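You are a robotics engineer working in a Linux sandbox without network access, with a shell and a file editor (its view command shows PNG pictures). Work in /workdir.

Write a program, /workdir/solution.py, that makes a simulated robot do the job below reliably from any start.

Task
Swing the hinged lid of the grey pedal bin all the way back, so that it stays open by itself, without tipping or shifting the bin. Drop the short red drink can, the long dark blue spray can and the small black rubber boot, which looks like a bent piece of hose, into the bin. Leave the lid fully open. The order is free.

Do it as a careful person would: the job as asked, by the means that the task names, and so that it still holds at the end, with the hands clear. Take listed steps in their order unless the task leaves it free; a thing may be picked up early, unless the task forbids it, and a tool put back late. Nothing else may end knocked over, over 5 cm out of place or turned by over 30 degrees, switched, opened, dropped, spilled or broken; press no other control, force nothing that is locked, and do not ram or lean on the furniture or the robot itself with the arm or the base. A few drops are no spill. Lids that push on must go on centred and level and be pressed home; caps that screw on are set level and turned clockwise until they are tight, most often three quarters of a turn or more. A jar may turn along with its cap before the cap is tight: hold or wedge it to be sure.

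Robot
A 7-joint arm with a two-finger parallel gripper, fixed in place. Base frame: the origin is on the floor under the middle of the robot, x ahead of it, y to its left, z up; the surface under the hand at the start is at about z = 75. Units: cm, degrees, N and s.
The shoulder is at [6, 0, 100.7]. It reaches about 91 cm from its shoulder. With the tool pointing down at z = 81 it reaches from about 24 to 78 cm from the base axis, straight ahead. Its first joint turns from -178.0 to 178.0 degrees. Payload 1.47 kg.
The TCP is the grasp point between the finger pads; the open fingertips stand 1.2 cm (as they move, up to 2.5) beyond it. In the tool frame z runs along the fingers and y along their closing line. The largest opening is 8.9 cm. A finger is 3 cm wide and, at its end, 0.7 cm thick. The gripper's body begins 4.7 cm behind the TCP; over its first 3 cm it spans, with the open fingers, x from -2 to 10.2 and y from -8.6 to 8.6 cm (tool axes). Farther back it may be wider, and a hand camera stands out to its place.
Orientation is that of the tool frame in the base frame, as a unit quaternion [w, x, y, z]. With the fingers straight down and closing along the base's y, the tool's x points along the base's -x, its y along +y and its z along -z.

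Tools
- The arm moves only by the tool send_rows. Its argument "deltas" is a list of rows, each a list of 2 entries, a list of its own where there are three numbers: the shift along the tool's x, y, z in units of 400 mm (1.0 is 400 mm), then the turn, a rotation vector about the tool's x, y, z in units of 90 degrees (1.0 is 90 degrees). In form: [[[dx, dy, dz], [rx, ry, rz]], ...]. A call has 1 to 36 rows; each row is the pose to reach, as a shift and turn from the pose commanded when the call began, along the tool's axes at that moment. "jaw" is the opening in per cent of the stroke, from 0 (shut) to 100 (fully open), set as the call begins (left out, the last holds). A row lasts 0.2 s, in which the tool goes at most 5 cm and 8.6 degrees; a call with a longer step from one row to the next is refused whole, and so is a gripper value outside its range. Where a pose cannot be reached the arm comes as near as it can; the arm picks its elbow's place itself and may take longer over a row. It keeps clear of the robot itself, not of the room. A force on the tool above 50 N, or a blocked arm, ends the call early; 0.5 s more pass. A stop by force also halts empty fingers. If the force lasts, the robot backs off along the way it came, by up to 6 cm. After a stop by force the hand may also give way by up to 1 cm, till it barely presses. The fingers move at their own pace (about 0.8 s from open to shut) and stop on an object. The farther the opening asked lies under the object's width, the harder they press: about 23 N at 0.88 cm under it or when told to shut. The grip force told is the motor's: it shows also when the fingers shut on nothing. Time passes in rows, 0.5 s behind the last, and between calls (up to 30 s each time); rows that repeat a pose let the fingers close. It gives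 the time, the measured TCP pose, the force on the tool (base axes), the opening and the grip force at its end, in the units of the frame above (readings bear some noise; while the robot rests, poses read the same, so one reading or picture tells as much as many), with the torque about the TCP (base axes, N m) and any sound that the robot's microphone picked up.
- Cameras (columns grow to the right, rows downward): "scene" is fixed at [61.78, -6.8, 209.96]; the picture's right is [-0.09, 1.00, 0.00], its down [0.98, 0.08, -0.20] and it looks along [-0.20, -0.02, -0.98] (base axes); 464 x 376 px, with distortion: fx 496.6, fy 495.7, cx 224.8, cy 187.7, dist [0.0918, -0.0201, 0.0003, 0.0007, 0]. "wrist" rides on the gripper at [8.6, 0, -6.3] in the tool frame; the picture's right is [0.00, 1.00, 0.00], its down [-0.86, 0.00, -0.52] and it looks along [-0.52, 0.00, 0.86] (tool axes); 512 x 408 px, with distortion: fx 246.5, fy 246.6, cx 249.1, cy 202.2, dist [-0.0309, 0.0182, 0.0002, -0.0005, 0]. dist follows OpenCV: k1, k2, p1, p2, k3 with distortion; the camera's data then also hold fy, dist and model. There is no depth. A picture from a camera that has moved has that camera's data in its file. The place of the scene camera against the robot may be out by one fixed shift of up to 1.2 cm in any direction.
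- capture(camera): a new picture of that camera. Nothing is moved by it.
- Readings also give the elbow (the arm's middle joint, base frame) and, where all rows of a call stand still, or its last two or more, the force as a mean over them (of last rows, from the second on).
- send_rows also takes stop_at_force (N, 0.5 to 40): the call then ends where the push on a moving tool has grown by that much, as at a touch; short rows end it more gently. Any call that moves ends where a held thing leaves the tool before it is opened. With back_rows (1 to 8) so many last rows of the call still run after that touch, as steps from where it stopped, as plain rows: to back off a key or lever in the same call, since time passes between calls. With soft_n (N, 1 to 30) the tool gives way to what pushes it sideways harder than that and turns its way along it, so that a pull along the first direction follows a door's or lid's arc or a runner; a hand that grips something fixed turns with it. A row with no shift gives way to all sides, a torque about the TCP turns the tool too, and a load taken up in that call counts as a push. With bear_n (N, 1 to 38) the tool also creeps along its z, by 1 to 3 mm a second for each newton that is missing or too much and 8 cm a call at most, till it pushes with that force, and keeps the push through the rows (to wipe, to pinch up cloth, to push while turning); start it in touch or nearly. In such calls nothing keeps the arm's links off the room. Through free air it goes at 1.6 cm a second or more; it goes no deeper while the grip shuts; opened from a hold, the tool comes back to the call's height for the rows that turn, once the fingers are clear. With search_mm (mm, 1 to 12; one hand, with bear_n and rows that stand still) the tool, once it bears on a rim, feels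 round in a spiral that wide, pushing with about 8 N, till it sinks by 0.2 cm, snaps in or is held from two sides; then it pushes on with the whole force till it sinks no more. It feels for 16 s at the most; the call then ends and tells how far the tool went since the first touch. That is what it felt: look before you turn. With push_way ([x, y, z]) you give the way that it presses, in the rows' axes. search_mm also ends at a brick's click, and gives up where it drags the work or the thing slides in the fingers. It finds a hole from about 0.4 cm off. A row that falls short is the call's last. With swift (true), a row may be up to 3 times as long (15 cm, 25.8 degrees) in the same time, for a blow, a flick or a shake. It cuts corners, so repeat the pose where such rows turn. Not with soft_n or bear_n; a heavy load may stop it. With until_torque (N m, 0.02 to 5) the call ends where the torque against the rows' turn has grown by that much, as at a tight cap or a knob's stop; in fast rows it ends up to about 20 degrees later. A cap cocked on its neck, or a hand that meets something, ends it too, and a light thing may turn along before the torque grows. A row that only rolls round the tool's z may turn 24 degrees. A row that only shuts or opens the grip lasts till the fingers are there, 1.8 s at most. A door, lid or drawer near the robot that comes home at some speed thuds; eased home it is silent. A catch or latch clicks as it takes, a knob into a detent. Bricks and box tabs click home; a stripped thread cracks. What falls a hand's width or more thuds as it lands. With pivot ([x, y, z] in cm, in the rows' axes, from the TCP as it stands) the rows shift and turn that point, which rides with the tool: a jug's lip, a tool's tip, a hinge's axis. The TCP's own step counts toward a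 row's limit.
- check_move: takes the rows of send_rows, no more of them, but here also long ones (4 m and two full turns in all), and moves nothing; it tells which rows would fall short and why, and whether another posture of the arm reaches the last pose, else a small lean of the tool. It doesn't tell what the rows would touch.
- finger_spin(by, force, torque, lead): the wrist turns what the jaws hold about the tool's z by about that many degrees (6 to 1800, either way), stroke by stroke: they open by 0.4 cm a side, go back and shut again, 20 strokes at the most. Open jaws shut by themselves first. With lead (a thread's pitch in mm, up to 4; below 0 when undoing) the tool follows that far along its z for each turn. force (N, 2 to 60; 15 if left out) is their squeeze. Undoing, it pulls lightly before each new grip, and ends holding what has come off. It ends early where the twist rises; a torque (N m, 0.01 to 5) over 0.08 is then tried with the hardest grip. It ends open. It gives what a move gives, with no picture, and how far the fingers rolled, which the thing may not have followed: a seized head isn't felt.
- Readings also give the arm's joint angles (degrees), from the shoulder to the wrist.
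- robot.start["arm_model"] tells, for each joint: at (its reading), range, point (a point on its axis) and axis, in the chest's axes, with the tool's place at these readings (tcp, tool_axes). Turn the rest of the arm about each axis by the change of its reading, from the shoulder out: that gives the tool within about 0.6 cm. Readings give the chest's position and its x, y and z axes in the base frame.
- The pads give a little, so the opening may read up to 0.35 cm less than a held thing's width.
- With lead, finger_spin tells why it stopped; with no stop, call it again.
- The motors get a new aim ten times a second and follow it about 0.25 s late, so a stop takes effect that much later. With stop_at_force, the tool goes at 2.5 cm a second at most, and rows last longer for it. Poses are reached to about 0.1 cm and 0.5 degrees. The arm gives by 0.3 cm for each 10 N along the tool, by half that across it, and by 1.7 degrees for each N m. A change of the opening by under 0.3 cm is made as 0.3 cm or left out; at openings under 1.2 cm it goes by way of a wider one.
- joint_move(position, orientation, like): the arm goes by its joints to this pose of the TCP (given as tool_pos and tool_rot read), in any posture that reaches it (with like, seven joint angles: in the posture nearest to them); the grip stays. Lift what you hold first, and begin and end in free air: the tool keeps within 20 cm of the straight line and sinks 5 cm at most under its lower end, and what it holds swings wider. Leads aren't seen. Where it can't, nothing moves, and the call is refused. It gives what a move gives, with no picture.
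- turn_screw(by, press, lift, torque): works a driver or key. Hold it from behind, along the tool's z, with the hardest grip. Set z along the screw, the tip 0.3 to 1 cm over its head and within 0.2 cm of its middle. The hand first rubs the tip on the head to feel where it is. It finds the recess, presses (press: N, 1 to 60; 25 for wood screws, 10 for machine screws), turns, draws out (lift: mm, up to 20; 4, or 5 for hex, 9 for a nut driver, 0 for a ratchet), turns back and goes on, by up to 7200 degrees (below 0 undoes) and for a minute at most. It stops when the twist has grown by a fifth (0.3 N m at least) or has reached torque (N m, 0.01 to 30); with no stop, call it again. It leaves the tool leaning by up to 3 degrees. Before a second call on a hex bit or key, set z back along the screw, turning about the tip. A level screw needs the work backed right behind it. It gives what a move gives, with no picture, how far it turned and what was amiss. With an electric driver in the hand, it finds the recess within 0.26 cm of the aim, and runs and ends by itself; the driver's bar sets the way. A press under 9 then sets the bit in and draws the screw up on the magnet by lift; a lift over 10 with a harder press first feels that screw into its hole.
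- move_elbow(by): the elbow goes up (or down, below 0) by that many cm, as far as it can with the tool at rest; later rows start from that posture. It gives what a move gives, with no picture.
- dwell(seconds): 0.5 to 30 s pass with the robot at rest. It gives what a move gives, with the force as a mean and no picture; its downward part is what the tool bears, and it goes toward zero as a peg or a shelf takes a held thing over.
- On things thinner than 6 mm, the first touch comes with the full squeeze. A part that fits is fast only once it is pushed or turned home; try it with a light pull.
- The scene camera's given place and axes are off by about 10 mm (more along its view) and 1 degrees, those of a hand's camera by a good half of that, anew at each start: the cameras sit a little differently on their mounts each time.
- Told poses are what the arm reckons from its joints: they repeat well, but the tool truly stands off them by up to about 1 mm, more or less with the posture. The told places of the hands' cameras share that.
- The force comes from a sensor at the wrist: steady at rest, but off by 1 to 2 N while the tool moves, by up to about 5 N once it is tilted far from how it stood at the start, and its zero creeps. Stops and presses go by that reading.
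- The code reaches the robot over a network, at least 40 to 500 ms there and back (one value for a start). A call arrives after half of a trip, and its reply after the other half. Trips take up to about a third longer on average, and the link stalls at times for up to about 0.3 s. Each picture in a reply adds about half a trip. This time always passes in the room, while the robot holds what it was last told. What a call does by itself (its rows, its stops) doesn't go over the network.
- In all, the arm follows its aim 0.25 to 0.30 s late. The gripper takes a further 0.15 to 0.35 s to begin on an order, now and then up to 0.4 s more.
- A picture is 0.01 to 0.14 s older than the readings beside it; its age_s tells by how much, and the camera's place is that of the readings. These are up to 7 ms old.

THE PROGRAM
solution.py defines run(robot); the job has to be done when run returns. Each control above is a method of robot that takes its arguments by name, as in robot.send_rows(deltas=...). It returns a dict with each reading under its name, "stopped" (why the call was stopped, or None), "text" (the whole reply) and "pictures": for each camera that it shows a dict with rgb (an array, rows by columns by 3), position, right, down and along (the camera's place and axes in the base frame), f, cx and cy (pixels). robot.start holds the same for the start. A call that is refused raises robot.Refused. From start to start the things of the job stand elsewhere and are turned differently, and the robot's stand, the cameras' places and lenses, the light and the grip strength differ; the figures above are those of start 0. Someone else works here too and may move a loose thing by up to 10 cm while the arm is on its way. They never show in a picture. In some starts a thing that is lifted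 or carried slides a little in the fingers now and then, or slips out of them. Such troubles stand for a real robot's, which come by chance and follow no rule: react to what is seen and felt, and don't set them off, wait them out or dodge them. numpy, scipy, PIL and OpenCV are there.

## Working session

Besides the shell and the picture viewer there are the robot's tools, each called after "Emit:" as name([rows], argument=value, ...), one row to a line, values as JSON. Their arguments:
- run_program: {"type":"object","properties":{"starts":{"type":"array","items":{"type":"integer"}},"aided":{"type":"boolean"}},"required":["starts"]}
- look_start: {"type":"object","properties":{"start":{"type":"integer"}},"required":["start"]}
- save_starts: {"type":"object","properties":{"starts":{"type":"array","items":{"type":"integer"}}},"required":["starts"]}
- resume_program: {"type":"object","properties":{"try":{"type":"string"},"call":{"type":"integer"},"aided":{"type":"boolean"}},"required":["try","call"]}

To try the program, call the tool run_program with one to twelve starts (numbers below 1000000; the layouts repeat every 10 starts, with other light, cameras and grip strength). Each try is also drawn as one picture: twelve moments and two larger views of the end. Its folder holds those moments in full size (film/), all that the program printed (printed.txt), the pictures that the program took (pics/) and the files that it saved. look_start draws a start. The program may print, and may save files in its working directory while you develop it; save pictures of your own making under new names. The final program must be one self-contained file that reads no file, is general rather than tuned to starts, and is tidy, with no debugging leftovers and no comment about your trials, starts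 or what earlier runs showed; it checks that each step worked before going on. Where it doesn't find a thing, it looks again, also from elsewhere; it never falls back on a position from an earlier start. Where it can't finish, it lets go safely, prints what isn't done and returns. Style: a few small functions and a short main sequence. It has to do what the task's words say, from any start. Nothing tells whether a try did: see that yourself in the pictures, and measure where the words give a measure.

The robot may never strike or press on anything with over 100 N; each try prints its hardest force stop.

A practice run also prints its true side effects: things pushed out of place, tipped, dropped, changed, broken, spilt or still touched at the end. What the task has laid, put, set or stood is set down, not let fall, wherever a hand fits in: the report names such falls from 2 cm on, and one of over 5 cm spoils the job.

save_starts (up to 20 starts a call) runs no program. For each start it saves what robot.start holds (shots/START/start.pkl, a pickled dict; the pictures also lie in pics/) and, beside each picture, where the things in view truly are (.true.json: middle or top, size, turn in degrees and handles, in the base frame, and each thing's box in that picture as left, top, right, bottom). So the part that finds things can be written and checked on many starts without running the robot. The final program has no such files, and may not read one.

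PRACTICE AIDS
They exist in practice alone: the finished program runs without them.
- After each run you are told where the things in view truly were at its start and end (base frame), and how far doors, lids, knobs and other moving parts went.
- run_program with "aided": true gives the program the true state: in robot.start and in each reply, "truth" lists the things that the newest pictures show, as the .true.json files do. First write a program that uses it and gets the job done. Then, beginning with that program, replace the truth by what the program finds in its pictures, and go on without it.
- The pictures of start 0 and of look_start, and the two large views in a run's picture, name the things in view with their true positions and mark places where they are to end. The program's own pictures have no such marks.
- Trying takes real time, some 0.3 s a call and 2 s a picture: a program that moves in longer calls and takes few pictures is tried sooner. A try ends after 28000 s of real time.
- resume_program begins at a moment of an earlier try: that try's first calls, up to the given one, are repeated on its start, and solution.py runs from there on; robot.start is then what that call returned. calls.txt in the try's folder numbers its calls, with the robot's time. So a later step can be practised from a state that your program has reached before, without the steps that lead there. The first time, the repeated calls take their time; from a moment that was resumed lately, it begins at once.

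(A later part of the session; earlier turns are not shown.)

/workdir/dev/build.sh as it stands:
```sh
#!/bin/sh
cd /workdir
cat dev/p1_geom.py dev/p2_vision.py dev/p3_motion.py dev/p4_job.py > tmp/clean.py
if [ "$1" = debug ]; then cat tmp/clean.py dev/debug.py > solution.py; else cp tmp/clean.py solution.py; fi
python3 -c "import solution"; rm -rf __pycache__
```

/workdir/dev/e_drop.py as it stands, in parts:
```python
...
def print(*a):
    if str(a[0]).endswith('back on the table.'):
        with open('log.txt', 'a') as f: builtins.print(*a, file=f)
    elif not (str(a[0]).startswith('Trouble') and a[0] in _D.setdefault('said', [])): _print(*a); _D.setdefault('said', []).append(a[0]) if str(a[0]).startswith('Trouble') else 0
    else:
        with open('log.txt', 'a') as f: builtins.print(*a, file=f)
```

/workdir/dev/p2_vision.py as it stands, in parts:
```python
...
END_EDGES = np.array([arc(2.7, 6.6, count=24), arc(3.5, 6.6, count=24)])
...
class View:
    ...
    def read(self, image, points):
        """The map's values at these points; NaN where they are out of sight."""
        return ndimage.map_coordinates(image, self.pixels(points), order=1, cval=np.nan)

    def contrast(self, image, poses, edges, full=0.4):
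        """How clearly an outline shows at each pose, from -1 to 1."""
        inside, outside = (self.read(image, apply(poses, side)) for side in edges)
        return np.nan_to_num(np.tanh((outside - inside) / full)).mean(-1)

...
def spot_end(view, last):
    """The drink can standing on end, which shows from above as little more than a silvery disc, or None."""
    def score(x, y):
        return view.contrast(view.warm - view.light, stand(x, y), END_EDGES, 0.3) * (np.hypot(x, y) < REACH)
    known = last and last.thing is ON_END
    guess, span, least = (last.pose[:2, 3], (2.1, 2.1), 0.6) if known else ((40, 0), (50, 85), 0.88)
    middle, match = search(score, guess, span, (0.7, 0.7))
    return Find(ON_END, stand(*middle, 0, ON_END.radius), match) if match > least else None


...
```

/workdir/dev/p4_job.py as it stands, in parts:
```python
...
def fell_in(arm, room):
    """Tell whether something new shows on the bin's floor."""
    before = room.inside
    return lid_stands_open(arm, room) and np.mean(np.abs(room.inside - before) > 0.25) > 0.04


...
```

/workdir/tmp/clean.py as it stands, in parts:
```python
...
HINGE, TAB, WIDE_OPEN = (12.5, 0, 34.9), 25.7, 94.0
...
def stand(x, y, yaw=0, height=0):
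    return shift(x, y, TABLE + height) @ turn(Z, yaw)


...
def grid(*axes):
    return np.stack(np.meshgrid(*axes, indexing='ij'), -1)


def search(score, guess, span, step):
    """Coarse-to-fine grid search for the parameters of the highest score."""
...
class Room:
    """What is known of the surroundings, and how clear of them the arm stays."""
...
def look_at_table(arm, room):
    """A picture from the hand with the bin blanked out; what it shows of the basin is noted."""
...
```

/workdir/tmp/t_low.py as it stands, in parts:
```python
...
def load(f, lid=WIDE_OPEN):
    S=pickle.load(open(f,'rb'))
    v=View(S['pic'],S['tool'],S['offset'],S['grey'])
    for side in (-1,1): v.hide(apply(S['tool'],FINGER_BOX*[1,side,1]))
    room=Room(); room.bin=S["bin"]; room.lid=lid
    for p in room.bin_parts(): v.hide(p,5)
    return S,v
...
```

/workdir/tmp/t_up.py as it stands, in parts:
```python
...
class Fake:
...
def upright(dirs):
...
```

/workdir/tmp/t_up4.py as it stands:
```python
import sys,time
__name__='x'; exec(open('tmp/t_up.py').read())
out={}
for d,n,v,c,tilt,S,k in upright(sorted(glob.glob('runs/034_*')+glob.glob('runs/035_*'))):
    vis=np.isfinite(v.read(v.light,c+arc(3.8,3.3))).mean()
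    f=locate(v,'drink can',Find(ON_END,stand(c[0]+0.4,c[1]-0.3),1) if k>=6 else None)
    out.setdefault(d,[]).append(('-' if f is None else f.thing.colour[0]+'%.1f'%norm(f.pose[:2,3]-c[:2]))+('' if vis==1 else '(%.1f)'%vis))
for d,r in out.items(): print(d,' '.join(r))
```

View /workdir/runs/036_start5/film.png

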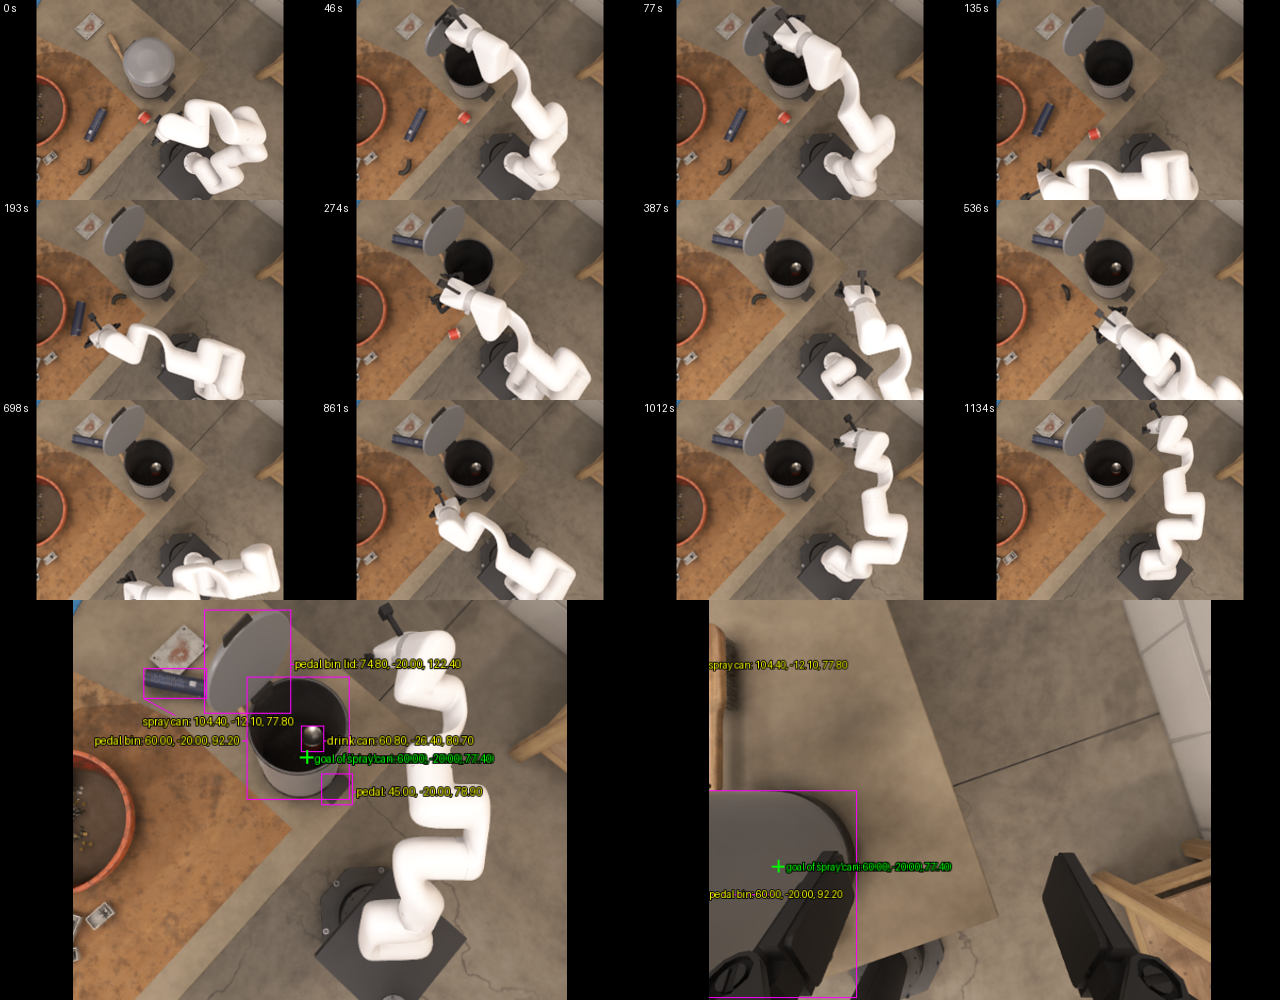

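```bash
cd /workdir; cat tmp/t_up.py; cat tmp/t_up3.py; grep -n "no longer" runs/036_*/log.txt | head -20; python3 tmp/t_up4.py
```

```text
import sys,glob,pickle,os
exec(open('tmp/clean.py').read())
from PIL import Image
class Fake:
    def look(s):
        S=s.S; v=View(S['pic'],S['tool'],S['offset'],S['grey'])
        for side in (-1,1): v.hide(apply(S['tool'],FINGER_BOX*[1,side,1]))
        return v
def upright(dirs):
    for d in dirs:
        if not os.path.exists(d+'/first.txt'): continue
        first=int(open(d+'/first.txt').read()); room=Room(); a=Fake(); end=None; snaps=[]
        for f in sorted(glob.glob(d+'/snap*look_at_table*'),key=lambda f:int(f.split('snap_')[1].split('_')[0])):
            n=int(f.split('snap_')[1].split('_')[0])
            if n>=first: snaps.append((n,pickle.load(open(f,'rb'))))
        for n,S in snaps:
            t=[t for t in S['truth'] if t['name']=='drink can']
            if not t: continue
            a.S=S; room.bin=S['bin']; yield d,n,look_at_table(a,room),np.array(t[0]['centre']),t[0].get('tilt'),S,n-first
if __name__=='__main__':
    rows={}
    for d,n,v,c,tilt,S,k in upright(sorted(glob.glob('runs/034_*')+glob.glob('runs/035_*'))):
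        P=grid(np.arange(-7,7,0.25),np.arange(-7,7,0.25),[0])[:,:,0]+(c[0],c[1],81.6)
        L,W=v.read(v.light,P),v.read(v.warm,P)
        rgb=np.stack([v.read(np.float32(S['pic']['rgb'][...,i]),P) for i in range(3)],-1)
        rows.setdefault(d,[]).append(np.vstack([np.nan_to_num(rgb),np.nan_to_num(np.stack([(L+0.8)*128]*3,-1))]).clip(0,255))
    n=max(map(len,rows.values()))
    im=np.vstack([np.hstack(r+[r[0]*0]*(n-len(r))) for r in rows.values()])
    h=len(im)//2; im=np.hstack([im[:h],im[h:2*h]]) if len(rows)%2==0 else im
    Image.fromarray(np.uint8(im)).save('tmp/v.png'); print(im.shape,{d:len(r) for d,r in rows.items()})
import sys,time
__name__='x'; exec(open('tmp/t_up.py').read())
E=np.array([arc(2.7,6.6,count=24),arc(3.5,6.6,count=24)])
R=[]
for d in sys.argv[2:]:
    room=Room(); room.lid=WIDE_OPEN; a=Fake()
    for f in sorted(glob.glob(d+'/snap*look_at_table*'),key=lambda f:int(f.split('snap_')[1].split('_')[0]))[:24]:
        a.S=S=pickle.load(open(f,'rb')); room.bin=S['bin']; v=look_at_table(a,room); im=v.warm-v.light; t0=time.time()
        def score(x,y): return v.contrast(im,stand(x,y),E,0.3)*(np.hypot(x,y)<REACH)*(np.hypot(x,y)>30)
        p,m=search(score,(40,0),(50,85),(0.7,0.7)); dt=time.time()-t0
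        near=min(S['truth'],key=lambda t:norm(np.subtract(t.get('centre',t.get('top'))[:2],p)),default=None)
        red=np.nanmean(v.read(v.red,stand(*p)[:3,3]+arc(3.6,6.6))>0.33)
        R.append((round(float(m),2),f[5:].split('_wrist')[0].replace('/snap','').replace('start',''),p.round().tolist(),near and near['name'],near and round(float(norm(np.subtract(near.get('centre',near.get('top'))[:2],p)))),round(float(red),2)))
R.sort(key=lambda r:-r[0]); print(len(R),'dt',round(dt,2),np.percentile([r[0] for r in R],[50,90,99]))
for r in R[:int(sys.argv[1])]: print(r)
runs/036_start4/log.txt:395:Trouble with the drink can: no longer where it was seen.
runs/036_start4/log.txt:554:Trouble with the drink can: no longer where it was seen.
runs/036_start4/log.txt:660:Trouble with the drink can: no longer where it was seen.
runs/036_start4/log.txt:758:Trouble with the drink can: no longer where it was seen.
runs/036_start4/log.txt:968:Trouble with the drink can: no longer where it was seen.
runs/036_start9/log.txt:639:Trouble with the boot: no longer where it was seen.
runs/036_start9/log.txt:726:Trouble with the boot: no longer where it was seen.
runs/036_start9/log.txt:815:Trouble with the boot: no longer where it was seen.
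runs/036_start9/log.txt:904:Trouble with the boot: no longer where it was seen.
runs/036_start9/log.txt:993:Trouble with the boot: no longer where it was seen.
runs/034_start20 s0.4 s0.7 s0.6(0.9) -(0.0) -(0.1) -(0.0) s0.1 s0.2 s0.1 s0.1 s0.2 s0.1 s0.1 s0.2
runs/034_start21 s0.2 s0.4 s0.2 -(0.0) s0.2 -(0.7) s0.4 s0.4 s0.6 s0.6 s0.6 s0.4
runs/035_start22 s0.7 s0.4 -(0.0) -(0.0) -(0.4) -(0.0) s0.1 s0.6 s0.2 s0.2 s0.4 s0.6 s0.2 s0.6
runs/035_start24 s0.4 r4.6(0.8) s0.2 -(0.0) s0.2 - s0.1 s0.3 s0.1 s0.1 s0.2 s0.2 s0.1 s0.2
runs/035_start25 s0.5 -(0.4) s0.4 -(0.0) s0.3 -(0.5) s0.1 s0.3 s0.1 s0.1 s0.3 s0.4 s0.1 s0.2
runs/035_start27 s0.8 s1.2 s0.3 -(0.0) s0.2 s0.2 s0.1 s0.2 s0.1 s0.2 s0.5 s0.4 s0.4 s0.4
runs/035_start36 s0.2 s0.4 s0.1 -(0.0) s0.1 s0.2 s0.1 s0.2 s0.2 s0.1 s0.2 s0.2 s0.3 s0.4
```

```bash
cd /workdir; cat > tmp/t_up5.py <<'EOF'
import sys,time
__name__='x'; exec(open('tmp/t_up.py').read())
items=[(d,n,v,c) for d,n,v,c,tilt,S,k in upright(sorted(glob.glob('runs/034_*')+glob.glob('runs/035_*'))) if k>=6]
a=Fake()
for d in ['runs/036_start4']:
    room=Room(); room.lid=WIDE_OPEN
    for f in sorted(glob.glob(d+'/snap*look_at_table*'),key=lambda f:int(f.split('snap_')[1].split('_')[0])):
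        n=int(f.split('snap_')[1].split('_')[0]); a.S=S=pickle.load(open(f,'rb')); room.bin=S['bin']
        t=[t for t in S['truth'] if t['name']=='drink can']
        if n>=40 and t and S['tool'][2,3]<100 and norm(S['tool'][:2,3]-t[0]['centre'][:2])<12:
            items.append((d,n,look_at_table(a,room),np.array(t[0]['centre']))); 
print(len(items))
def run_(name,img,full,E):
    pos=[];neg=[]
    for d,n,v,c in items:
        im=img(v)
        def score(x,y): return v.contrast(im,stand(x,y),E,full)
        p,m=search(score,c[:2]+(0.4,-0.3),(2.1,2.1),(0.7,0.7)); pos.append((m,norm(p-c[:2]),d[5:],n))
        for off in ((9,0),(0,9),(0,-9),(5,5),(-5,5)):
            neg.append(search(score,c[:2]+off,(2.1,2.1),(0.7,0.7))[1])
    pos.sort()
    print(name,'pos low',[(round(float(m),2),round(float(e),1),d[-2:],n) for m,e,d,n in pos[:6]],'maxerr',round(max(p[1] for p in pos),1),'neg',np.percentile(neg,[50,90,99,100]).round(2))
run_('w-l',lambda v:v.warm-v.light,0.3,END_EDGES)
run_('2w-l',lambda v:2*v.warm-v.light,0.3,END_EDGES)
run_('3w-l',lambda v:3*v.warm-v.light,0.4,END_EDGES)
run_('w',lambda v:v.warm,0.1,END_EDGES)
ims=[]
for d,n,v,c in items[-10:]:
    P=grid(np.arange(-7,7,0.1),np.arange(-7,7,0.1),[0])[:,:,0]+(c[0],c[1],81.6)
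    ims.append(np.nan_to_num(np.stack([v.read(np.float32(v.lens['rgb'][...,i]),P) for i in range(3)],-1)))
Image.fromarray(np.uint8(np.hstack(ims))).save('tmp/v.png')
EOF
python3 tmp/t_up5.py; sed -n 610,640p runs/036_start9/log.txt | cut -c1-330 | grep -v "route\|plan"
```

```text
71
w-l pos low [(0.21, 3.0, 't4', 41), (0.36, 1.0, 't4', 64), (0.38, 1.0, 't4', 45), (0.43, 0.4, 't4', 78), (0.48, 0.4, 't4', 91), (0.5, 0.8, 't4', 57)] maxerr 3.0 neg [0.23 0.33 0.62 0.83]
2w-l pos low [(0.2, 3.0, 't4', 41), (0.38, 0.9, 't4', 64), (0.41, 1.0, 't4', 45), (0.51, 0.9, 't4', 57), (0.51, 0.4, 't4', 91), (0.53, 0.5, 't4', 78)] maxerr 3.0 neg [0.25 0.36 0.64 0.88]
3w-l pos low [(0.15, 3.0, 't4', 41), (0.45, 0.4, 't4', 45), (0.46, 0.4, 't4', 64), (0.51, 0.9, 't4', 57), (0.51, 0.4, 't4', 91), (0.56, 0.4, 't4', 78)] maxerr 3.0 neg [0.24 0.37 0.67 0.88]
w pos low [(0.08, 3.0, 't4', 41), (0.47, 0.8, 't4', 57), (0.49, 0.4, 't4', 91), (0.57, 0.4, 't4', 64), (0.57, 0.4, 't4', 45), (0.59, 0.2, 't4', 78)] maxerr 3.0 neg [0.23 0.37 0.65 0.86]
   joint t=712.0 p=[ 46.2  24.4 126.2] q=[ 36 -22  -2 105  -5  63  12] dq=1.3 F=[-1.4, -1.0, -0.1] T=[0.13, -0.17, 0.01] gap=8.88 stop=None 
   joint t=713.7 p=[ 33.8  22.8 126. ] q=[ 38 -47   0 125   1  60  -1] dq=1.0 F=[-1.1, -1.3, 0.1] T=[0.13, -0.11, 0.0] gap=8.88 stop=None 
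   cap 74 wrist look_at_table [('pedal', [70.6, 35.2, 122.4], 94.0, None), ('drink', [60.6, 28.9, 80.6], 10.0, 129), ('bent ', [56.5, 20.5, 78.8], 48.0, 11), ('spray', [51.3, 37.1, 85.3], 125.0, 90)]
 locate 0.3s ('drink can', None)
 locate 0.3s ('boot', (array([51.69, 38.17, 76.5 , 55.  ]), 0.76, 'shape', 'black', 4))
 locate 0.1s ('spray can', None)
   send_ t=717.4 p=[ 33.8  22.9 126. ] q=[ 38 -47   0 125   1  60  -1] F=[-1.4, -1.1, 0.2] T=[0.12, -0.14, 0.0] gap=8.88 stop=None 
   joint t=719.4 p=[ 53.2  17.6 134. ] q=[ 51 -24 -29 102  15  50 -32] dq=1.9 F=[-1.3, -1.3, 0.1] T=[0.11, -0.11, -0.02] gap=8.88 stop=None 
   cap 75 wrist lid_stands_open [('pedal', [70.6, 35.2, 122.4], 94.0, None), ('drink', [60.6, 28.9, 80.6], 10.0, 129), ('waste', [60.1, 24.7, 77.4], -45.0, None), ('bent ', [56.5, 20.5, 78.8], 48.0, 11), ('spray', [51.3, 37.1, 85.3], 125.0, 90)]
 fit_bin 0.1s (array([60.01, 24.8 , 75.  , 46.51]), 0.91)
 inside -0.05 0.145 0 ['boot', 'spray can']
   joint t=722.1 p=[ 33.6  23.  126. ] q=[ 40 -47   0 125   0  60   0] dq=0.5 F=[-1.2, -1.6, -0.1] T=[0.19, -0.15, 0.01] gap=8.88 stop=None 
   cap 76 wrist look_at_table [('pedal', [70.6, 35.2, 122.4], 94.0, None), ('drink', [60.6, 28.9, 80.6], 10.0, 129), ('bent ', [56.5, 20.5, 78.8], 48.0, 11), ('spray', [51.3, 37.1, 85.3], 125.0, 90)]
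 locate 0.3s ('boot', (array([51.29, 38.03, 76.5 , 51.67]), 0.76, 'shape', 'black', 4))
 locate 0.1s ('spray can', None)
   joint t=728.2 p=[ 33.7  40.6 108.6] q=[ 54 -12  -6 118  24  57   4] dq=2.4 F=[-1.1, -0.6, -0.2] T=[0.12, -0.13, -0.09] gap=8.88 stop=None 
   joint t=730.1 p=[38.8 43.6 98.4] q=[ 73   7 -24 109  14  55 -26] dq=4.0 F=[-1.1, -0.1, 0.3] T=[0.01, -0.17, -0.04] gap=8.88 stop=None 
   joint t=731.9 p=[42.5 46.7 93. ] q=[ 94  26 -43 100   3  53 -56] dq=4.0 F=[-1.1, -0.5, -0.3] T=[0.09, -0.18, 0.02] gap=8.88 stop=None 
   joint t=733.5 p=[49.5 39.6 91.1] q=[ 93  32 -57 103  24  51 -63] dq=3.7 F=[-1.7, 0.5, 2.4] T=[-0.04, -0.16, -0.02] gap=8.88 stop=None 
   cap 77 wrist look_at_table [('pedal', [70.6, 35.2, 122.4], 94.0, None), ('drink', [60.6, 28.9, 80.6], 10.0, 129), ('bent ', [56.5, 20.5, 78.8], 48.0, 11), ('spray', [51.2, 36.8, 85.4], -103.0, 91), ('pedal', [60.1, 24.7, 92.2], -45.0, 0), ('pedal', [49.5, 14.1, 78.9], -0.0, None), ('wire ', [79.2, 43.8, 77.0], 25.0, 0)]
 locate 0.2s ('boot', None)
Trouble with the boot: no longer where it was seen.
   send_ t=736.8 p=[49.5 39.6 91.1] q=[ 93  32 -57 103  24  51 -63] F=[-1.7, 1.0, 2.6] T=[-0.05, -0.17, 0.01] gap=8.88 stop=None 
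```

View /workdir/tmp/v.png

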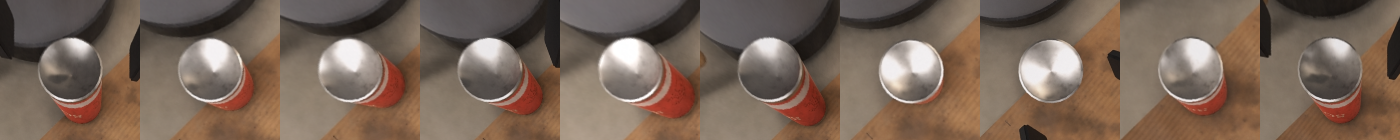

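```bash
cd /workdir; sed -i 's/(last.pose\[:2, 3\], (2.1, 2.1), 0.6) if known/(last.pose[:2, 3], (2.1, 2.1), 0.35) if known/' dev/p2_vision.py
sed -i 's/np.mean(np.abs(room.inside - before) > 0.25) > 0.04/np.mean(np.abs(room.inside - before) > 0.25) > 0.02/' dev/p4_job.py
dev/build.sh; diff tmp/solution_v4.py solution.py; awk 'length>120' solution.py; grep -n -i "truth\|debug\|pickle\|open(" solution.py; wc solution.py; grep -h " inside" runs/03[0-9]_*/log.txt | awk '{print $3}' | sort -n | uniq -c | head -20
```

```text
27d26
<           Thing('drink can', 'red', 3.25, [(0, 0, -2.4), (0, 0, 2.4)], [(0, 0, 0)], [0, -30, 30, -60, 60, 90]),
32a32
> ON_END = Thing('drink can', 'silver', 3.25, [(0, 0, 0), (0, 0, 0.1)], [(0, 0, 0)], range(0, 180, 20))
106c106
< # Outlines as pairs of points. The first of each pair is darker; for the lid it is less warm in colour.
---
> # Outlines as pairs of points. The first of each pair is darker or, for the lid and the can's end, less warm.
115a116
> END_EDGES = np.array([arc(2.7, 6.6, count=24), arc(3.5, 6.6, count=24)])
267a269,278
> def spot_end(view, last):
>     """The drink can standing on end, which shows from above as little more than a silvery disc, or None."""
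>     def score(x, y):
>         return view.contrast(view.warm - view.light, stand(x, y), END_EDGES, 0.3) * (np.hypot(x, y) < REACH)
>     known = last and last.thing is ON_END
>     guess, span, least = (last.pose[:2, 3], (2.1, 2.1), 0.35) if known else ((40, 0), (50, 85), 0.88)
>     middle, match = search(score, guess, span, (0.7, 0.7))
>     return Find(ON_END, stand(*middle, 0, ON_END.radius), match) if match > least else None
> 
> 
269a281,282
>     if name == ON_END.name and (find := spot_end(view, last)):
>         return find
721c734
<     return lid_stands_open(arm, room) and np.mean(np.abs(room.inside - before) > 0.25) > 0.04
---
>     return lid_stands_open(arm, room) and np.mean(np.abs(room.inside - before) > 0.25) > 0.02
596:def lid_stands_open(arm, room):
734:    return lid_stands_open(arm, room) and np.mean(np.abs(room.inside - before) > 0.25) > 0.02
770:            if room.bin is None or not lid_stands_open(arm, room):
  782  4704 35835 solution.py
    133 0.0
      7 0.003
      2 0.006
      1 0.012
      1 0.03
      1 0.048
      1 0.055
      1 0.082
      2 0.106
      2 0.127
      2 0.13
      1 0.133
      2 0.136
      1 0.139
      1 0.142
      1 0.145
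      1 0.148
      1 0.164
      1 0.182
      1 0.197
```

Emit:
run_program(starts=[160,161,162,163,164,165,166,167,168,169])

```text
start 160: the program ran to its end; ended at 255 s after 118 calls; force stops 0; side effects: none; picture: runs/037_start160/film.png
truly, at the start (base frame, cm): pedal bin lid middle [59.9, -25.0, 111.3], turned to -0.0 degrees (shut 0.0, open 94.0); drink can middle [41.4, 12.1, 78.2], turned 74.0 degrees; bent boot middle [53.3, 11.2, 76.4], turned 128.0 degrees; spray can middle [65.7, 19.2, 77.8], turned 73.0 degrees
truly, at the end (base frame, cm): pedal bin lid middle [74.8, -25.0, 122.4], turned to 94.0 degrees (shut 0.0, open 94.0); drink can middle [54.3, -22.9, 80.7], turned 127.0 degrees; waste bin top [60.0, -25.0, 77.4], turned -90.0 degrees; bent boot middle [65.8, -27.8, 78.8], turned -162.0 degrees; spray can middle [63.9, -18.6, 87.7], turned 17.0 degrees
truly, parts that move: pedal bin lid turns from 0 (shut) to 94 (open) degrees: -0 at the start, -0 to 94 on the way, 94 at the end; pedal turns from 0 (shut) to 6 (open) degrees: -0 at the start, -0 to -0 on the way, -0 at the end

start 161: the program ran to its end; ended at 248 s after 123 calls; force stops 0; side effects: none; picture: runs/037_start161/film.png
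truly, at the start (base frame, cm): pedal bin lid middle [59.9, -15.0, 111.3], turned to -0.0 degrees (shut 0.0, open 94.0); drink can middle [59.8, 30.4, 78.2], turned 129.0 degrees; bent boot middle [44.6, 29.9, 76.4], turned -68.0 degrees; spray can middle [58.9, 6.2, 77.8], turned 16.0 degrees
truly, at the end (base frame, cm): pedal bin lid middle [74.8, -15.0, 122.4], turned to 94.0 degrees (shut 0.0, open 94.0); drink can middle [62.7, -9.6, 80.6], turned -75.0 degrees; waste bin top [60.0, -15.0, 77.4], turned -90.0 degrees; bent boot middle [64.5, -18.5, 78.8], turned 166.0 degrees; spray can middle [57.1, -13.0, 87.7], turned -145.0 degrees
truly, parts that move: pedal bin lid turns from 0 (shut) to 94 (open) degrees: -0 at the start, -0 to 94 on the way, 94 at the end; pedal turns from 0 (shut) to 6 (open) degrees: -0 at the start, -0 to -0 on the way, -0 at the end
Trouble with the drink can: it has moved.

start 162: the program ran to its end; ended at 240 s after 111 calls; force stops 0; side effects: none; picture: runs/037_start162/film.png
truly, at the start (base frame, cm): pedal bin lid middle [59.9, -20.0, 111.3], turned to -0.0 degrees (shut 0.0, open 94.0); drink can middle [45.4, 18.0, 78.2], turned 58.0 degrees; bent boot middle [61.2, 28.7, 76.4], turned 95.0 degrees; spray can middle [71.3, 0.0, 77.8], turned 164.0 degrees
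truly, at the end (base frame, cm): pedal bin lid middle [74.8, -20.0, 122.4], turned to 94.0 degrees (shut 0.0, open 94.0); drink can middle [57.3, -19.6, 80.7], turned 9.0 degrees; bent boot middle [66.7, -14.6, 78.8], turned 145.0 degrees; spray can middle [65.2, -17.9, 93.3], turned -164.0 degrees
truly, parts that move: pedal bin lid turns from 0 (shut) to 94 (open) degrees: -0 at the start, -0 to 94 on the way, 94 at the end; pedal turns from 0 (shut) to 6 (open) degrees: -0 at the start, -0 to -0 on the way, -0 at the end

start 163: the program ran to its end; ended at 257 s after 111 calls; force stops 0; side effects: none; picture: runs/037_start163/film.png
truly, at the start (base frame, cm): pedal bin lid middle [54.9, -25.0, 111.3], turned to -0.0 degrees (shut 0.0, open 94.0); drink can middle [46.9, 4.8, 78.2], turned -8.0 degrees; bent boot middle [42.6, 25.6, 76.4], turned 153.0 degrees; spray can middle [71.0, 5.7, 77.8], turned 178.0 degrees
truly, at the end (base frame, cm): pedal bin lid middle [69.8, -25.0, 122.4], turned to 94.0 degrees (shut 0.0, open 94.0); drink can middle [50.3, -18.3, 80.7], turned 132.0 degrees; bent boot middle [53.5, -26.9, 78.8], turned 23.0 degrees; spray can middle [53.9, -23.2, 82.0], turned 26.0 degrees
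truly, parts that move: pedal bin lid turns from 0 (shut) to 94 (open) degrees: -0 at the start, -0 to 94 on the way, 94 at the end; pedal turns from 0 (shut) to 6 (open) degrees: -0 at the start, -0 to -0 on the way, -0 at the end

start 164: the program ran to its end; ended at 473 s after 239 calls; force stops 1, the hardest at 50 N; side effects: none; picture: runs/037_start164/film.png
truly, at the start (base frame, cm): pedal bin lid middle [28.2, -56.5, 111.3], turned to -0.0 degrees (shut 0.0, open 94.0); drink can middle [44.8, -25.6, 78.2], turned -111.0 degrees; bent boot middle [63.1, -20.9, 76.4], turned 111.0 degrees; spray can middle [58.1, -57.2, 77.8], turned 136.0 degrees
truly, at the end (base frame, cm): pedal bin lid middle [38.7, -67.0, 122.4], turned to 94.0 degrees (shut 0.0, open 94.0); drink can middle [23.5, -62.8, 80.6], turned -39.0 degrees; waste bin top [28.3, -56.6, 77.4], turned -135.0 degrees; bent boot middle [26.7, -51.0, 78.8], turned -38.0 degrees; spray can middle [27.3, -58.0, 80.4], turned 143.0 degrees
truly, parts that move: pedal bin lid turns from 0 (shut) to 94 (open) degrees: -0 at the start, -0 to 94 on the way, 94 at the end; pedal turns from 0 (shut) to 6 (open) degrees: -0 at the start, -0 to -0 on the way, -0 at the end
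Trouble with the spray can: stopped in row 4: the held thing left the tool; the commanded pose is now the measured one.
Trouble with the spray can: it is back on the table.
Trouble with the spray can: no longer where it was seen.
Trouble with the spray can: the force on the tool passed its limit at 50 N (the readings are from after the stop); the commanded pose is now the measured one.
Trouble with the spray can: stopped in row 4: the force on the tool changed by as much as was asked; the commanded pose now lies on the row's line, as far along as the tool got.

start 165: the program ran to its end; ended at 267 s after 125 calls; force stops 0; side effects: none; picture: runs/037_start165/film.png
truly, at the start (base frame, cm): pedal bin lid middle [59.9, -20.0, 111.3], turned to -0.0 degrees (shut 0.0, open 94.0); drink can middle [46.0, 0.1, 78.2], turned -178.0 degrees; bent boot middle [52.1, 44.3, 76.4], turned 113.0 degrees; spray can middle [64.9, 22.6, 77.8], turned -72.0 degrees
truly, at the end (base frame, cm): pedal bin lid middle [74.8, -20.0, 122.4], turned to 94.0 degrees (shut 0.0, open 94.0); drink can middle [52.2, -21.0, 81.6], turned 95.0 degrees; bent boot middle [55.9, -20.6, 79.0], turned 78.0 degrees; spray can middle [63.8, -19.6, 89.0], turned 175.0 degrees
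truly, parts that move: pedal bin lid turns from 0 (shut) to 94 (open) degrees: -0 at the start, -0 to 94 on the way, 94 at the end; pedal turns from 0 (shut) to 6 (open) degrees: -0 at the start, -0 to -0 on the way, -0 at the end
Trouble with the drink can: it has moved.

start 166: the program ran to its end; ended at 230 s after 117 calls; force stops 0; side effects: none; picture: runs/037_start166/film.png
truly, at the start (base frame, cm): pedal bin lid middle [59.9, -15.0, 111.3], turned to -0.0 degrees (shut 0.0, open 94.0); drink can middle [57.4, 13.2, 78.2], turned 36.0 degrees; bent boot middle [65.5, 41.4, 76.4], turned -178.0 degrees; spray can middle [80.0, 10.3, 77.8], turned -148.0 degrees
truly, at the end (base frame, cm): pedal bin lid middle [74.8, -15.0, 122.4], turned to 94.0 degrees (shut 0.0, open 94.0); drink can middle [66.1, -15.5, 80.6], turned -20.0 degrees; waste bin top [60.0, -15.0, 77.4], turned -90.0 degrees; bent boot middle [54.6, -12.1, 78.8], turned 153.0 degrees; spray can middle [63.1, -18.8, 87.6], turned -173.0 degrees
truly, parts that move: pedal bin lid turns from 0 (shut) to 94 (open) degrees: -0 at the start, -0 to 94 on the way, 94 at the end; pedal turns from 0 (shut) to 6 (open) degrees: -0 at the start, -0 to -0 on the way, -0 at the end

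start 167: the program ran to its end; ended at 350 s after 151 calls; force stops 0; side effects: none; picture: runs/037_start167/film.png
truly, at the start (base frame, cm): pedal bin lid middle [59.9, -20.0, 111.3], turned to -0.0 degrees (shut 0.0, open 94.0); drink can middle [71.6, 2.0, 78.2], turned 78.0 degrees; bent boot middle [45.4, 28.5, 76.4], turned -83.0 degrees; spray can middle [59.1, 15.6, 77.8], turned -169.0 degrees
truly, at the end (base frame, cm): pedal bin lid middle [74.8, -20.0, 122.4], turned to 94.0 degrees (shut 0.0, open 94.0); drink can middle [54.2, -23.9, 80.5], turned -115.0 degrees; bent boot middle [58.8, -15.7, 78.8], turned 160.0 degrees; spray can middle [59.8, -19.7, 81.6], turned 155.0 degrees
truly, parts that move: pedal bin lid turns from 0 (shut) to 94 (open) degrees: -0 at the start, -0 to 94 on the way, 94 at the end; pedal turns from 0 (shut) to 6 (open) degrees: -0 at the start, -0 to -0 on the way, -0 at the end
Trouble with the spray can: it is back on the table.
Trouble with the spray can: it is back on the table.

start 168: the program ran to its end; ended at 220 s after 110 calls; force stops 0; side effects: none; picture: runs/037_start168/film.png
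truly, at the start (base frame, cm): pedal bin lid middle [56.5, 21.1, 111.3], turned to -0.0 degrees (shut 0.0, open 94.0); drink can middle [31.1, 23.6, 78.2], turned -104.0 degrees; bent boot middle [18.6, 38.2, 76.4], turned -72.0 degrees; spray can middle [25.7, 54.7, 77.8], turned -52.0 degrees
truly, at the end (base frame, cm): pedal bin lid middle [67.0, 31.7, 122.4], turned to 94.0 degrees (shut 0.0, open 94.0); drink can middle [51.1, 23.0, 80.7], turned -149.0 degrees; waste bin top [56.6, 21.2, 77.4], turned -45.0 degrees; bent boot middle [63.6, 16.1, 78.8], turned -142.0 degrees; spray can middle [57.7, 19.6, 80.2], turned 31.0 degrees
truly, parts that move: pedal bin lid turns from 0 (shut) to 94 (open) degrees: -0 at the start, -0 to 94 on the way, 94 at the end; pedal turns from 0 (shut) to 6 (open) degrees: -0 at the start, -0 to -0 on the way, -0 at the end

start 169: the program ran to its end; ended at 296 s after 137 calls; force stops 0; side effects: none; picture: runs/037_start169/film.png
truly, at the start (base frame, cm): pedal bin lid middle [60.0, 24.7, 111.3], turned to -0.0 degrees (shut 0.0, open 94.0); drink can middle [44.8, 38.0, 78.2], turned 71.0 degrees; bent boot middle [27.9, 55.7, 76.4], turned -82.0 degrees; spray can middle [62.2, 51.9, 77.8], turned 41.0 degrees
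truly, at the end (base frame, cm): pedal bin lid middle [70.6, 35.2, 122.4], turned to 94.0 degrees (shut 0.0, open 94.0); drink can middle [67.1, 24.7, 80.5], turned 38.0 degrees; waste bin top [60.1, 24.7, 77.4], turned -45.0 degrees; bent boot middle [63.9, 19.3, 80.1], turned 173.0 degrees; spray can middle [58.8, 26.6, 80.2], turned 34.0 degrees
truly, parts that move: pedal bin lid turns from 0 (shut) to 94 (open) degrees: -0 at the start, -0 to 94 on the way, 94 at the end; pedal turns from 0 (shut) to 6 (open) degrees: -0 at the start, -0 to -0 on the way, -0 at the end
Trouble with the spray can: it has moved.
```

```bash
cd /workdir; ls runs/037_start164 runs/037_start164/pics | head -120 | tr '\n' ' '; echo; sed -n '88,240p' runs/037_start164/calls.txt | cut -c1-220
```

```text
runs/037_start164: calls.txt film film.png pics printed.txt solution.py  runs/037_start164/pics: 000_scene.json 000_scene.png 000_wrist.json 000_wrist.png 002_scene.json 002_scene.png 012_wrist.json 012_wrist.png 019_wrist.json 019_wrist.png 070_wrist.json 070_wrist.png 075_wrist.json 075_wrist.png 079_wrist.json 079_wrist.png 081_wrist.json 081_wrist.png 097_wrist.json 097_wrist.png 100_wrist.json 100_wrist.png 103_wrist.json 103_wrist.png 106_wrist.json 106_wrist.png 109_wrist.json 109_wrist.png 124_wrist.json 124_wrist.png 127_wrist.json 127_wrist.png 129_wrist.json 129_wrist.png 134_wrist.json 134_wrist.png 136_wrist.json 136_wrist.png 148_wrist.json 148_wrist.png 152_wrist.json 152_wrist.png 157_wrist.json 157_wrist.png 159_wrist.json 159_wrist.png 170_wrist.json 170_wrist.png 172_wrist.json 172_wrist.png 174_wrist.json 174_wrist.png 178_wrist.json 178_wrist.png 180_wrist.json 180_wrist.png 183_wrist.json 183_wrist.png 185_wrist.json 185_wrist.png 188_wrist.json 188_wrist.png 194_wrist.json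 194_wrist.png 197_wrist.json 197_wrist.png 199_wrist.json 199_wrist.png 201_wrist.json 201_wrist.png 209_wrist.json 209_wrist.png 212_wrist.json 212_wrist.png 214_wrist.json 214_wrist.png 216_wrist.json 216_wrist.png 221_wrist.json 221_wrist.png 223_wrist.json 223_wrist.png 225_wrist.json 225_wrist.png 234_wrist.json 234_wrist.png 237_wrist.json 237_wrist.png 239_wrist.json 239_wrist.png 241_wrist.json 241_wrist.png 243_wrist.json 243_wrist.png 250_wrist.json 250_wrist.png 254_wrist.json 254_wrist.png 259_wrist.json 259_wrist.png 261_wrist.json 261_wrist.png 275_wrist.json 275_wrist.png 279_wrist.json 279_wrist.png 
88 175.2 s send_rows
89 178.4 s send_rows
90 180.3 s send_rows
91 185.5 s joint_move
92 186.9 s joint_move
93 188.3 s joint_move
94 190.6 s joint_move
95 196.9 s send_rows
96 199.9 s send_rows
97 201.7 s send_rows
98 203.6 s joint_move
99 203.9 s capture
100 206.9 s send_rows
101 208.8 s joint_move
102 209.1 s capture
103 211.2 s joint_move
104 211.5 s capture
105 214.7 s joint_move
106 216.5 s joint_move
107 218.1 s joint_move
108 218.3 s capture
109 223.3 s send_rows
110 223.6 s capture
111 227.7 s send_rows
112 230.4 s send_rows
113 232.0 s send_rows
114 233.6 s send_rows
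115 235.7 s send_rows
116 238.9 s send_rows
117 242.3 s joint_move
118 243.9 s joint_move
119 245.3 s joint_move
120 245.5 s capture
121 249.0 s joint_move
122 250.5 s joint_move
123 252.0 s joint_move
124 252.2 s capture
125 257.4 s joint_move
126 259.1 s joint_move
127 261.0 s joint_move
128 261.2 s capture
129 266.3 s send_rows
130 266.6 s capture
131 270.6 s send_rows
132 273.6 s send_rows
133 275.8 s send_rows
134 280.8 s joint_move
135 283.0 s send_rows
136 286.2 s send_rows
137 287.9 s joint_move
138 289.6 s joint_move
139 289.9 s capture
140 291.4 s joint_move
141 291.7 s capture
142 293.9 s joint_move
143 294.2 s capture
144 296.9 s send_rows
145 299.1 s joint_move
146 301.4 s joint_move
147 301.7 s capture
148 303.7 s joint_move
149 304.0 s capture
150 306.3 s joint_move
151 306.6 s capture
152 308.9 s joint_move
153 309.2 s capture
154 313.1 s joint_move
155 314.9 s joint_move
156 315.2 s capture
157 317.6 s send_rows
158 320.9 s joint_move
159 323.1 s joint_move
160 324.6 s joint_move
161 324.9 s capture
162 326.8 s joint_move
163 328.2 s joint_move
164 328.5 s capture
165 330.7 s joint_move
166 330.9 s capture
167 333.8 s joint_move
168 334.1 s capture
169 337.0 s joint_move
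170 339.4 s joint_move
171 340.9 s joint_move
172 343.2 s send_rows
173 344.9 s joint_move
174 346.5 s joint_move
175 346.8 s capture
176 349.2 s joint_move
177 350.6 s joint_move
178 350.9 s capture
179 352.4 s joint_move
180 352.7 s capture
181 355.3 s joint_move
182 355.6 s capture
183 358.4 s joint_move
184 360.8 s joint_move
185 363.2 s joint_move
186 363.5 s capture
187 366.6 s joint_move
188 366.8 s capture
189 372.3 s send_rows
190 372.5 s capture
191 376.9 s send_rows
192 379.2 s send_rows
193 381.4 s send_rows
194 384.8 s joint_move
195 386.2 s joint_move
196 387.6 s joint_move
197 389.5 s joint_move
198 389.8 s capture
199 392.2 s joint_move
200 393.6 s joint_move
201 393.9 s capture
202 395.4 s joint_move
203 395.6 s capture
204 397.2 s joint_move
205 397.5 s capture
206 399.3 s joint_move
207 399.5 s capture
208 402.7 s joint_move
209 404.2 s joint_move
210 405.9 s joint_move
211 407.3 s joint_move
212 409.7 s joint_move
213 410.1 s capture
214 414.4 s joint_move
215 415.7 s joint_move
216 417.4 s joint_move
217 417.6 s capture
218 422.8 s joint_move
219 424.4 s joint_move
220 426.1 s joint_move
221 426.4 s capture
222 431.8 s send_rows
223 432.1 s capture
224 436.3 s send_rows
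225 439.1 s send_rows
226 441.4 s send_rows
227 445.8 s joint_move
228 448.2 s joint_move
229 449.9 s joint_move
230 455.9 s send_rows
231 458.7 s send_rows
232 461.5 s send_rows
233 464.4 s joint_move
234 466.2 s joint_move
235 468.0 s joint_move
236 468.2 s capture
237 470.6 s send_rows
238 472.5 s joint_move
239 472.8 s capture
```

View /workdir/runs/037_start164/film.png

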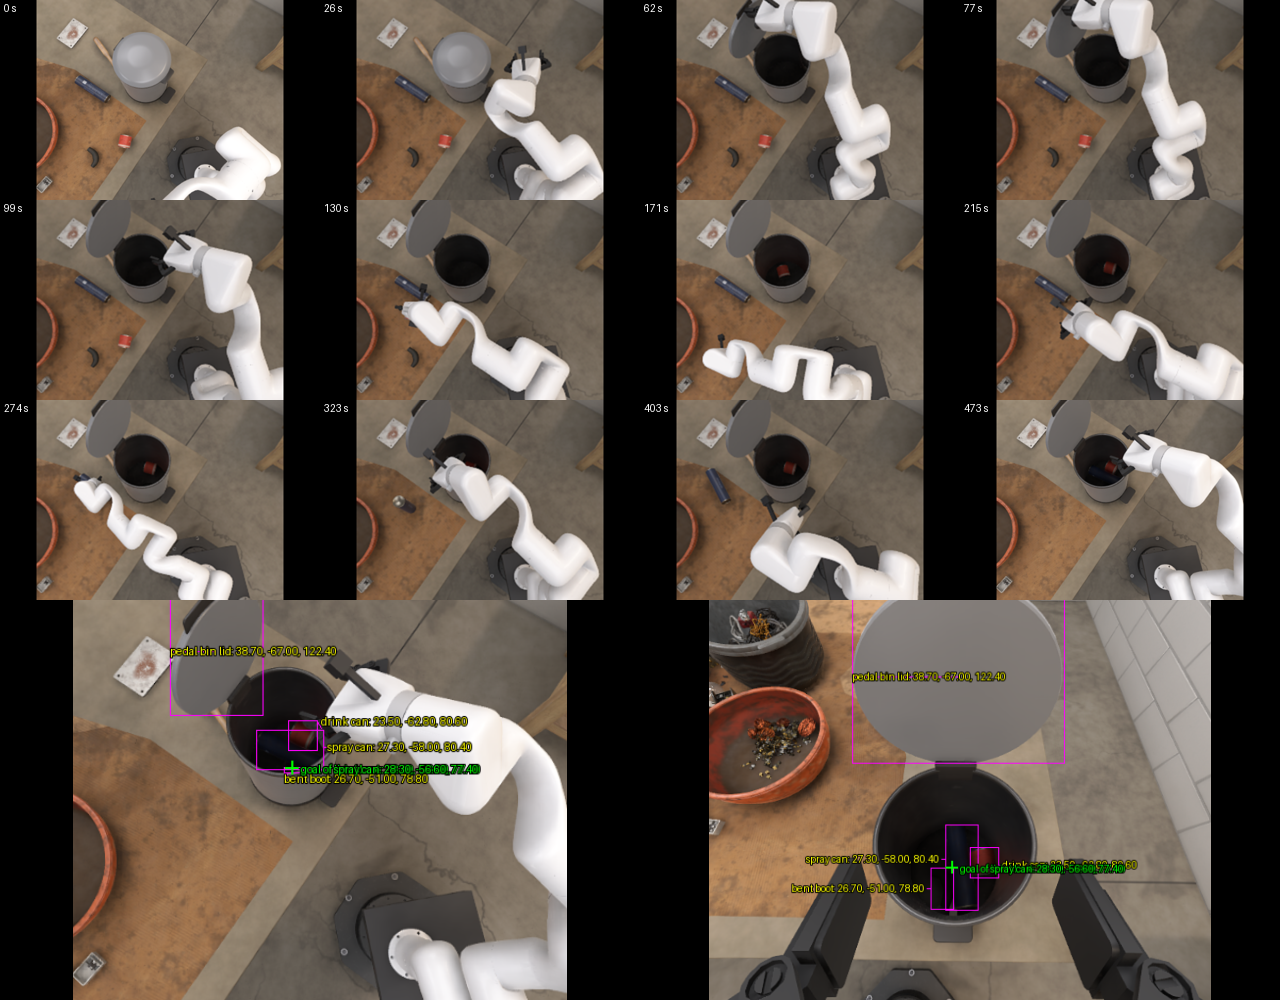

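```bash
cd /workdir; python3 - <<'EOF'
from PIL import Image, ImageDraw
names=[170,172,174,178,185,188,194,197,199,201,209,212,214,216,221,223,225,234]
W,H=384,306
im=Image.new('RGB',(W*4,H*3))
sel=[170,172,174,188,194,197,199,201,209,212,221,223]
for i,n in enumerate(sel):
    p=Image.open(f'runs/037_start164/pics/{n:03d}_wrist.png').resize((W,H)); ImageDraw.Draw(p).text((4,4),str(n),fill='yellow')
    im.paste(p,(i%4*W,i//4*H))
im.save('tmp/v.png')
EOF
cat runs/037_start164/pics/170_wrist.json; cat dev/resume34.py
```

```text
{"position": [31.02, -28.86, 136.51], "right": [-0.7567, -0.6538, 0.0026], "down": [-0.6425, 0.7429, -0.1878], "along": [0.1209, -0.1437, -0.9822], "f": 246.5, "cx": 249.1, "cy": 202.2, "fy": 246.6, "dist": [-0.0309, 0.0182, 0.0002, -0.0005, 0], "model": "radial", "age_s": 0.028}def _a(s, robot):
    _S.setdefault('arm', s); s.robot, s.path = robot, None; s.note(robot.start)
    s.offset, s.grey, s.first_views = np.array([0.078, 0.111, 0.033]), np.array([5.165, 5.131, 5.098]), [0, 0, 0]
def _r(s):
    _ri(s); _S['room'] = s; s.bin = stand(28.49, -56.66, -45); s.lid = WIDE_OPEN; s.left = deque(['boot'])
Arm.__init__, Room.__init__ = _a, _r
```

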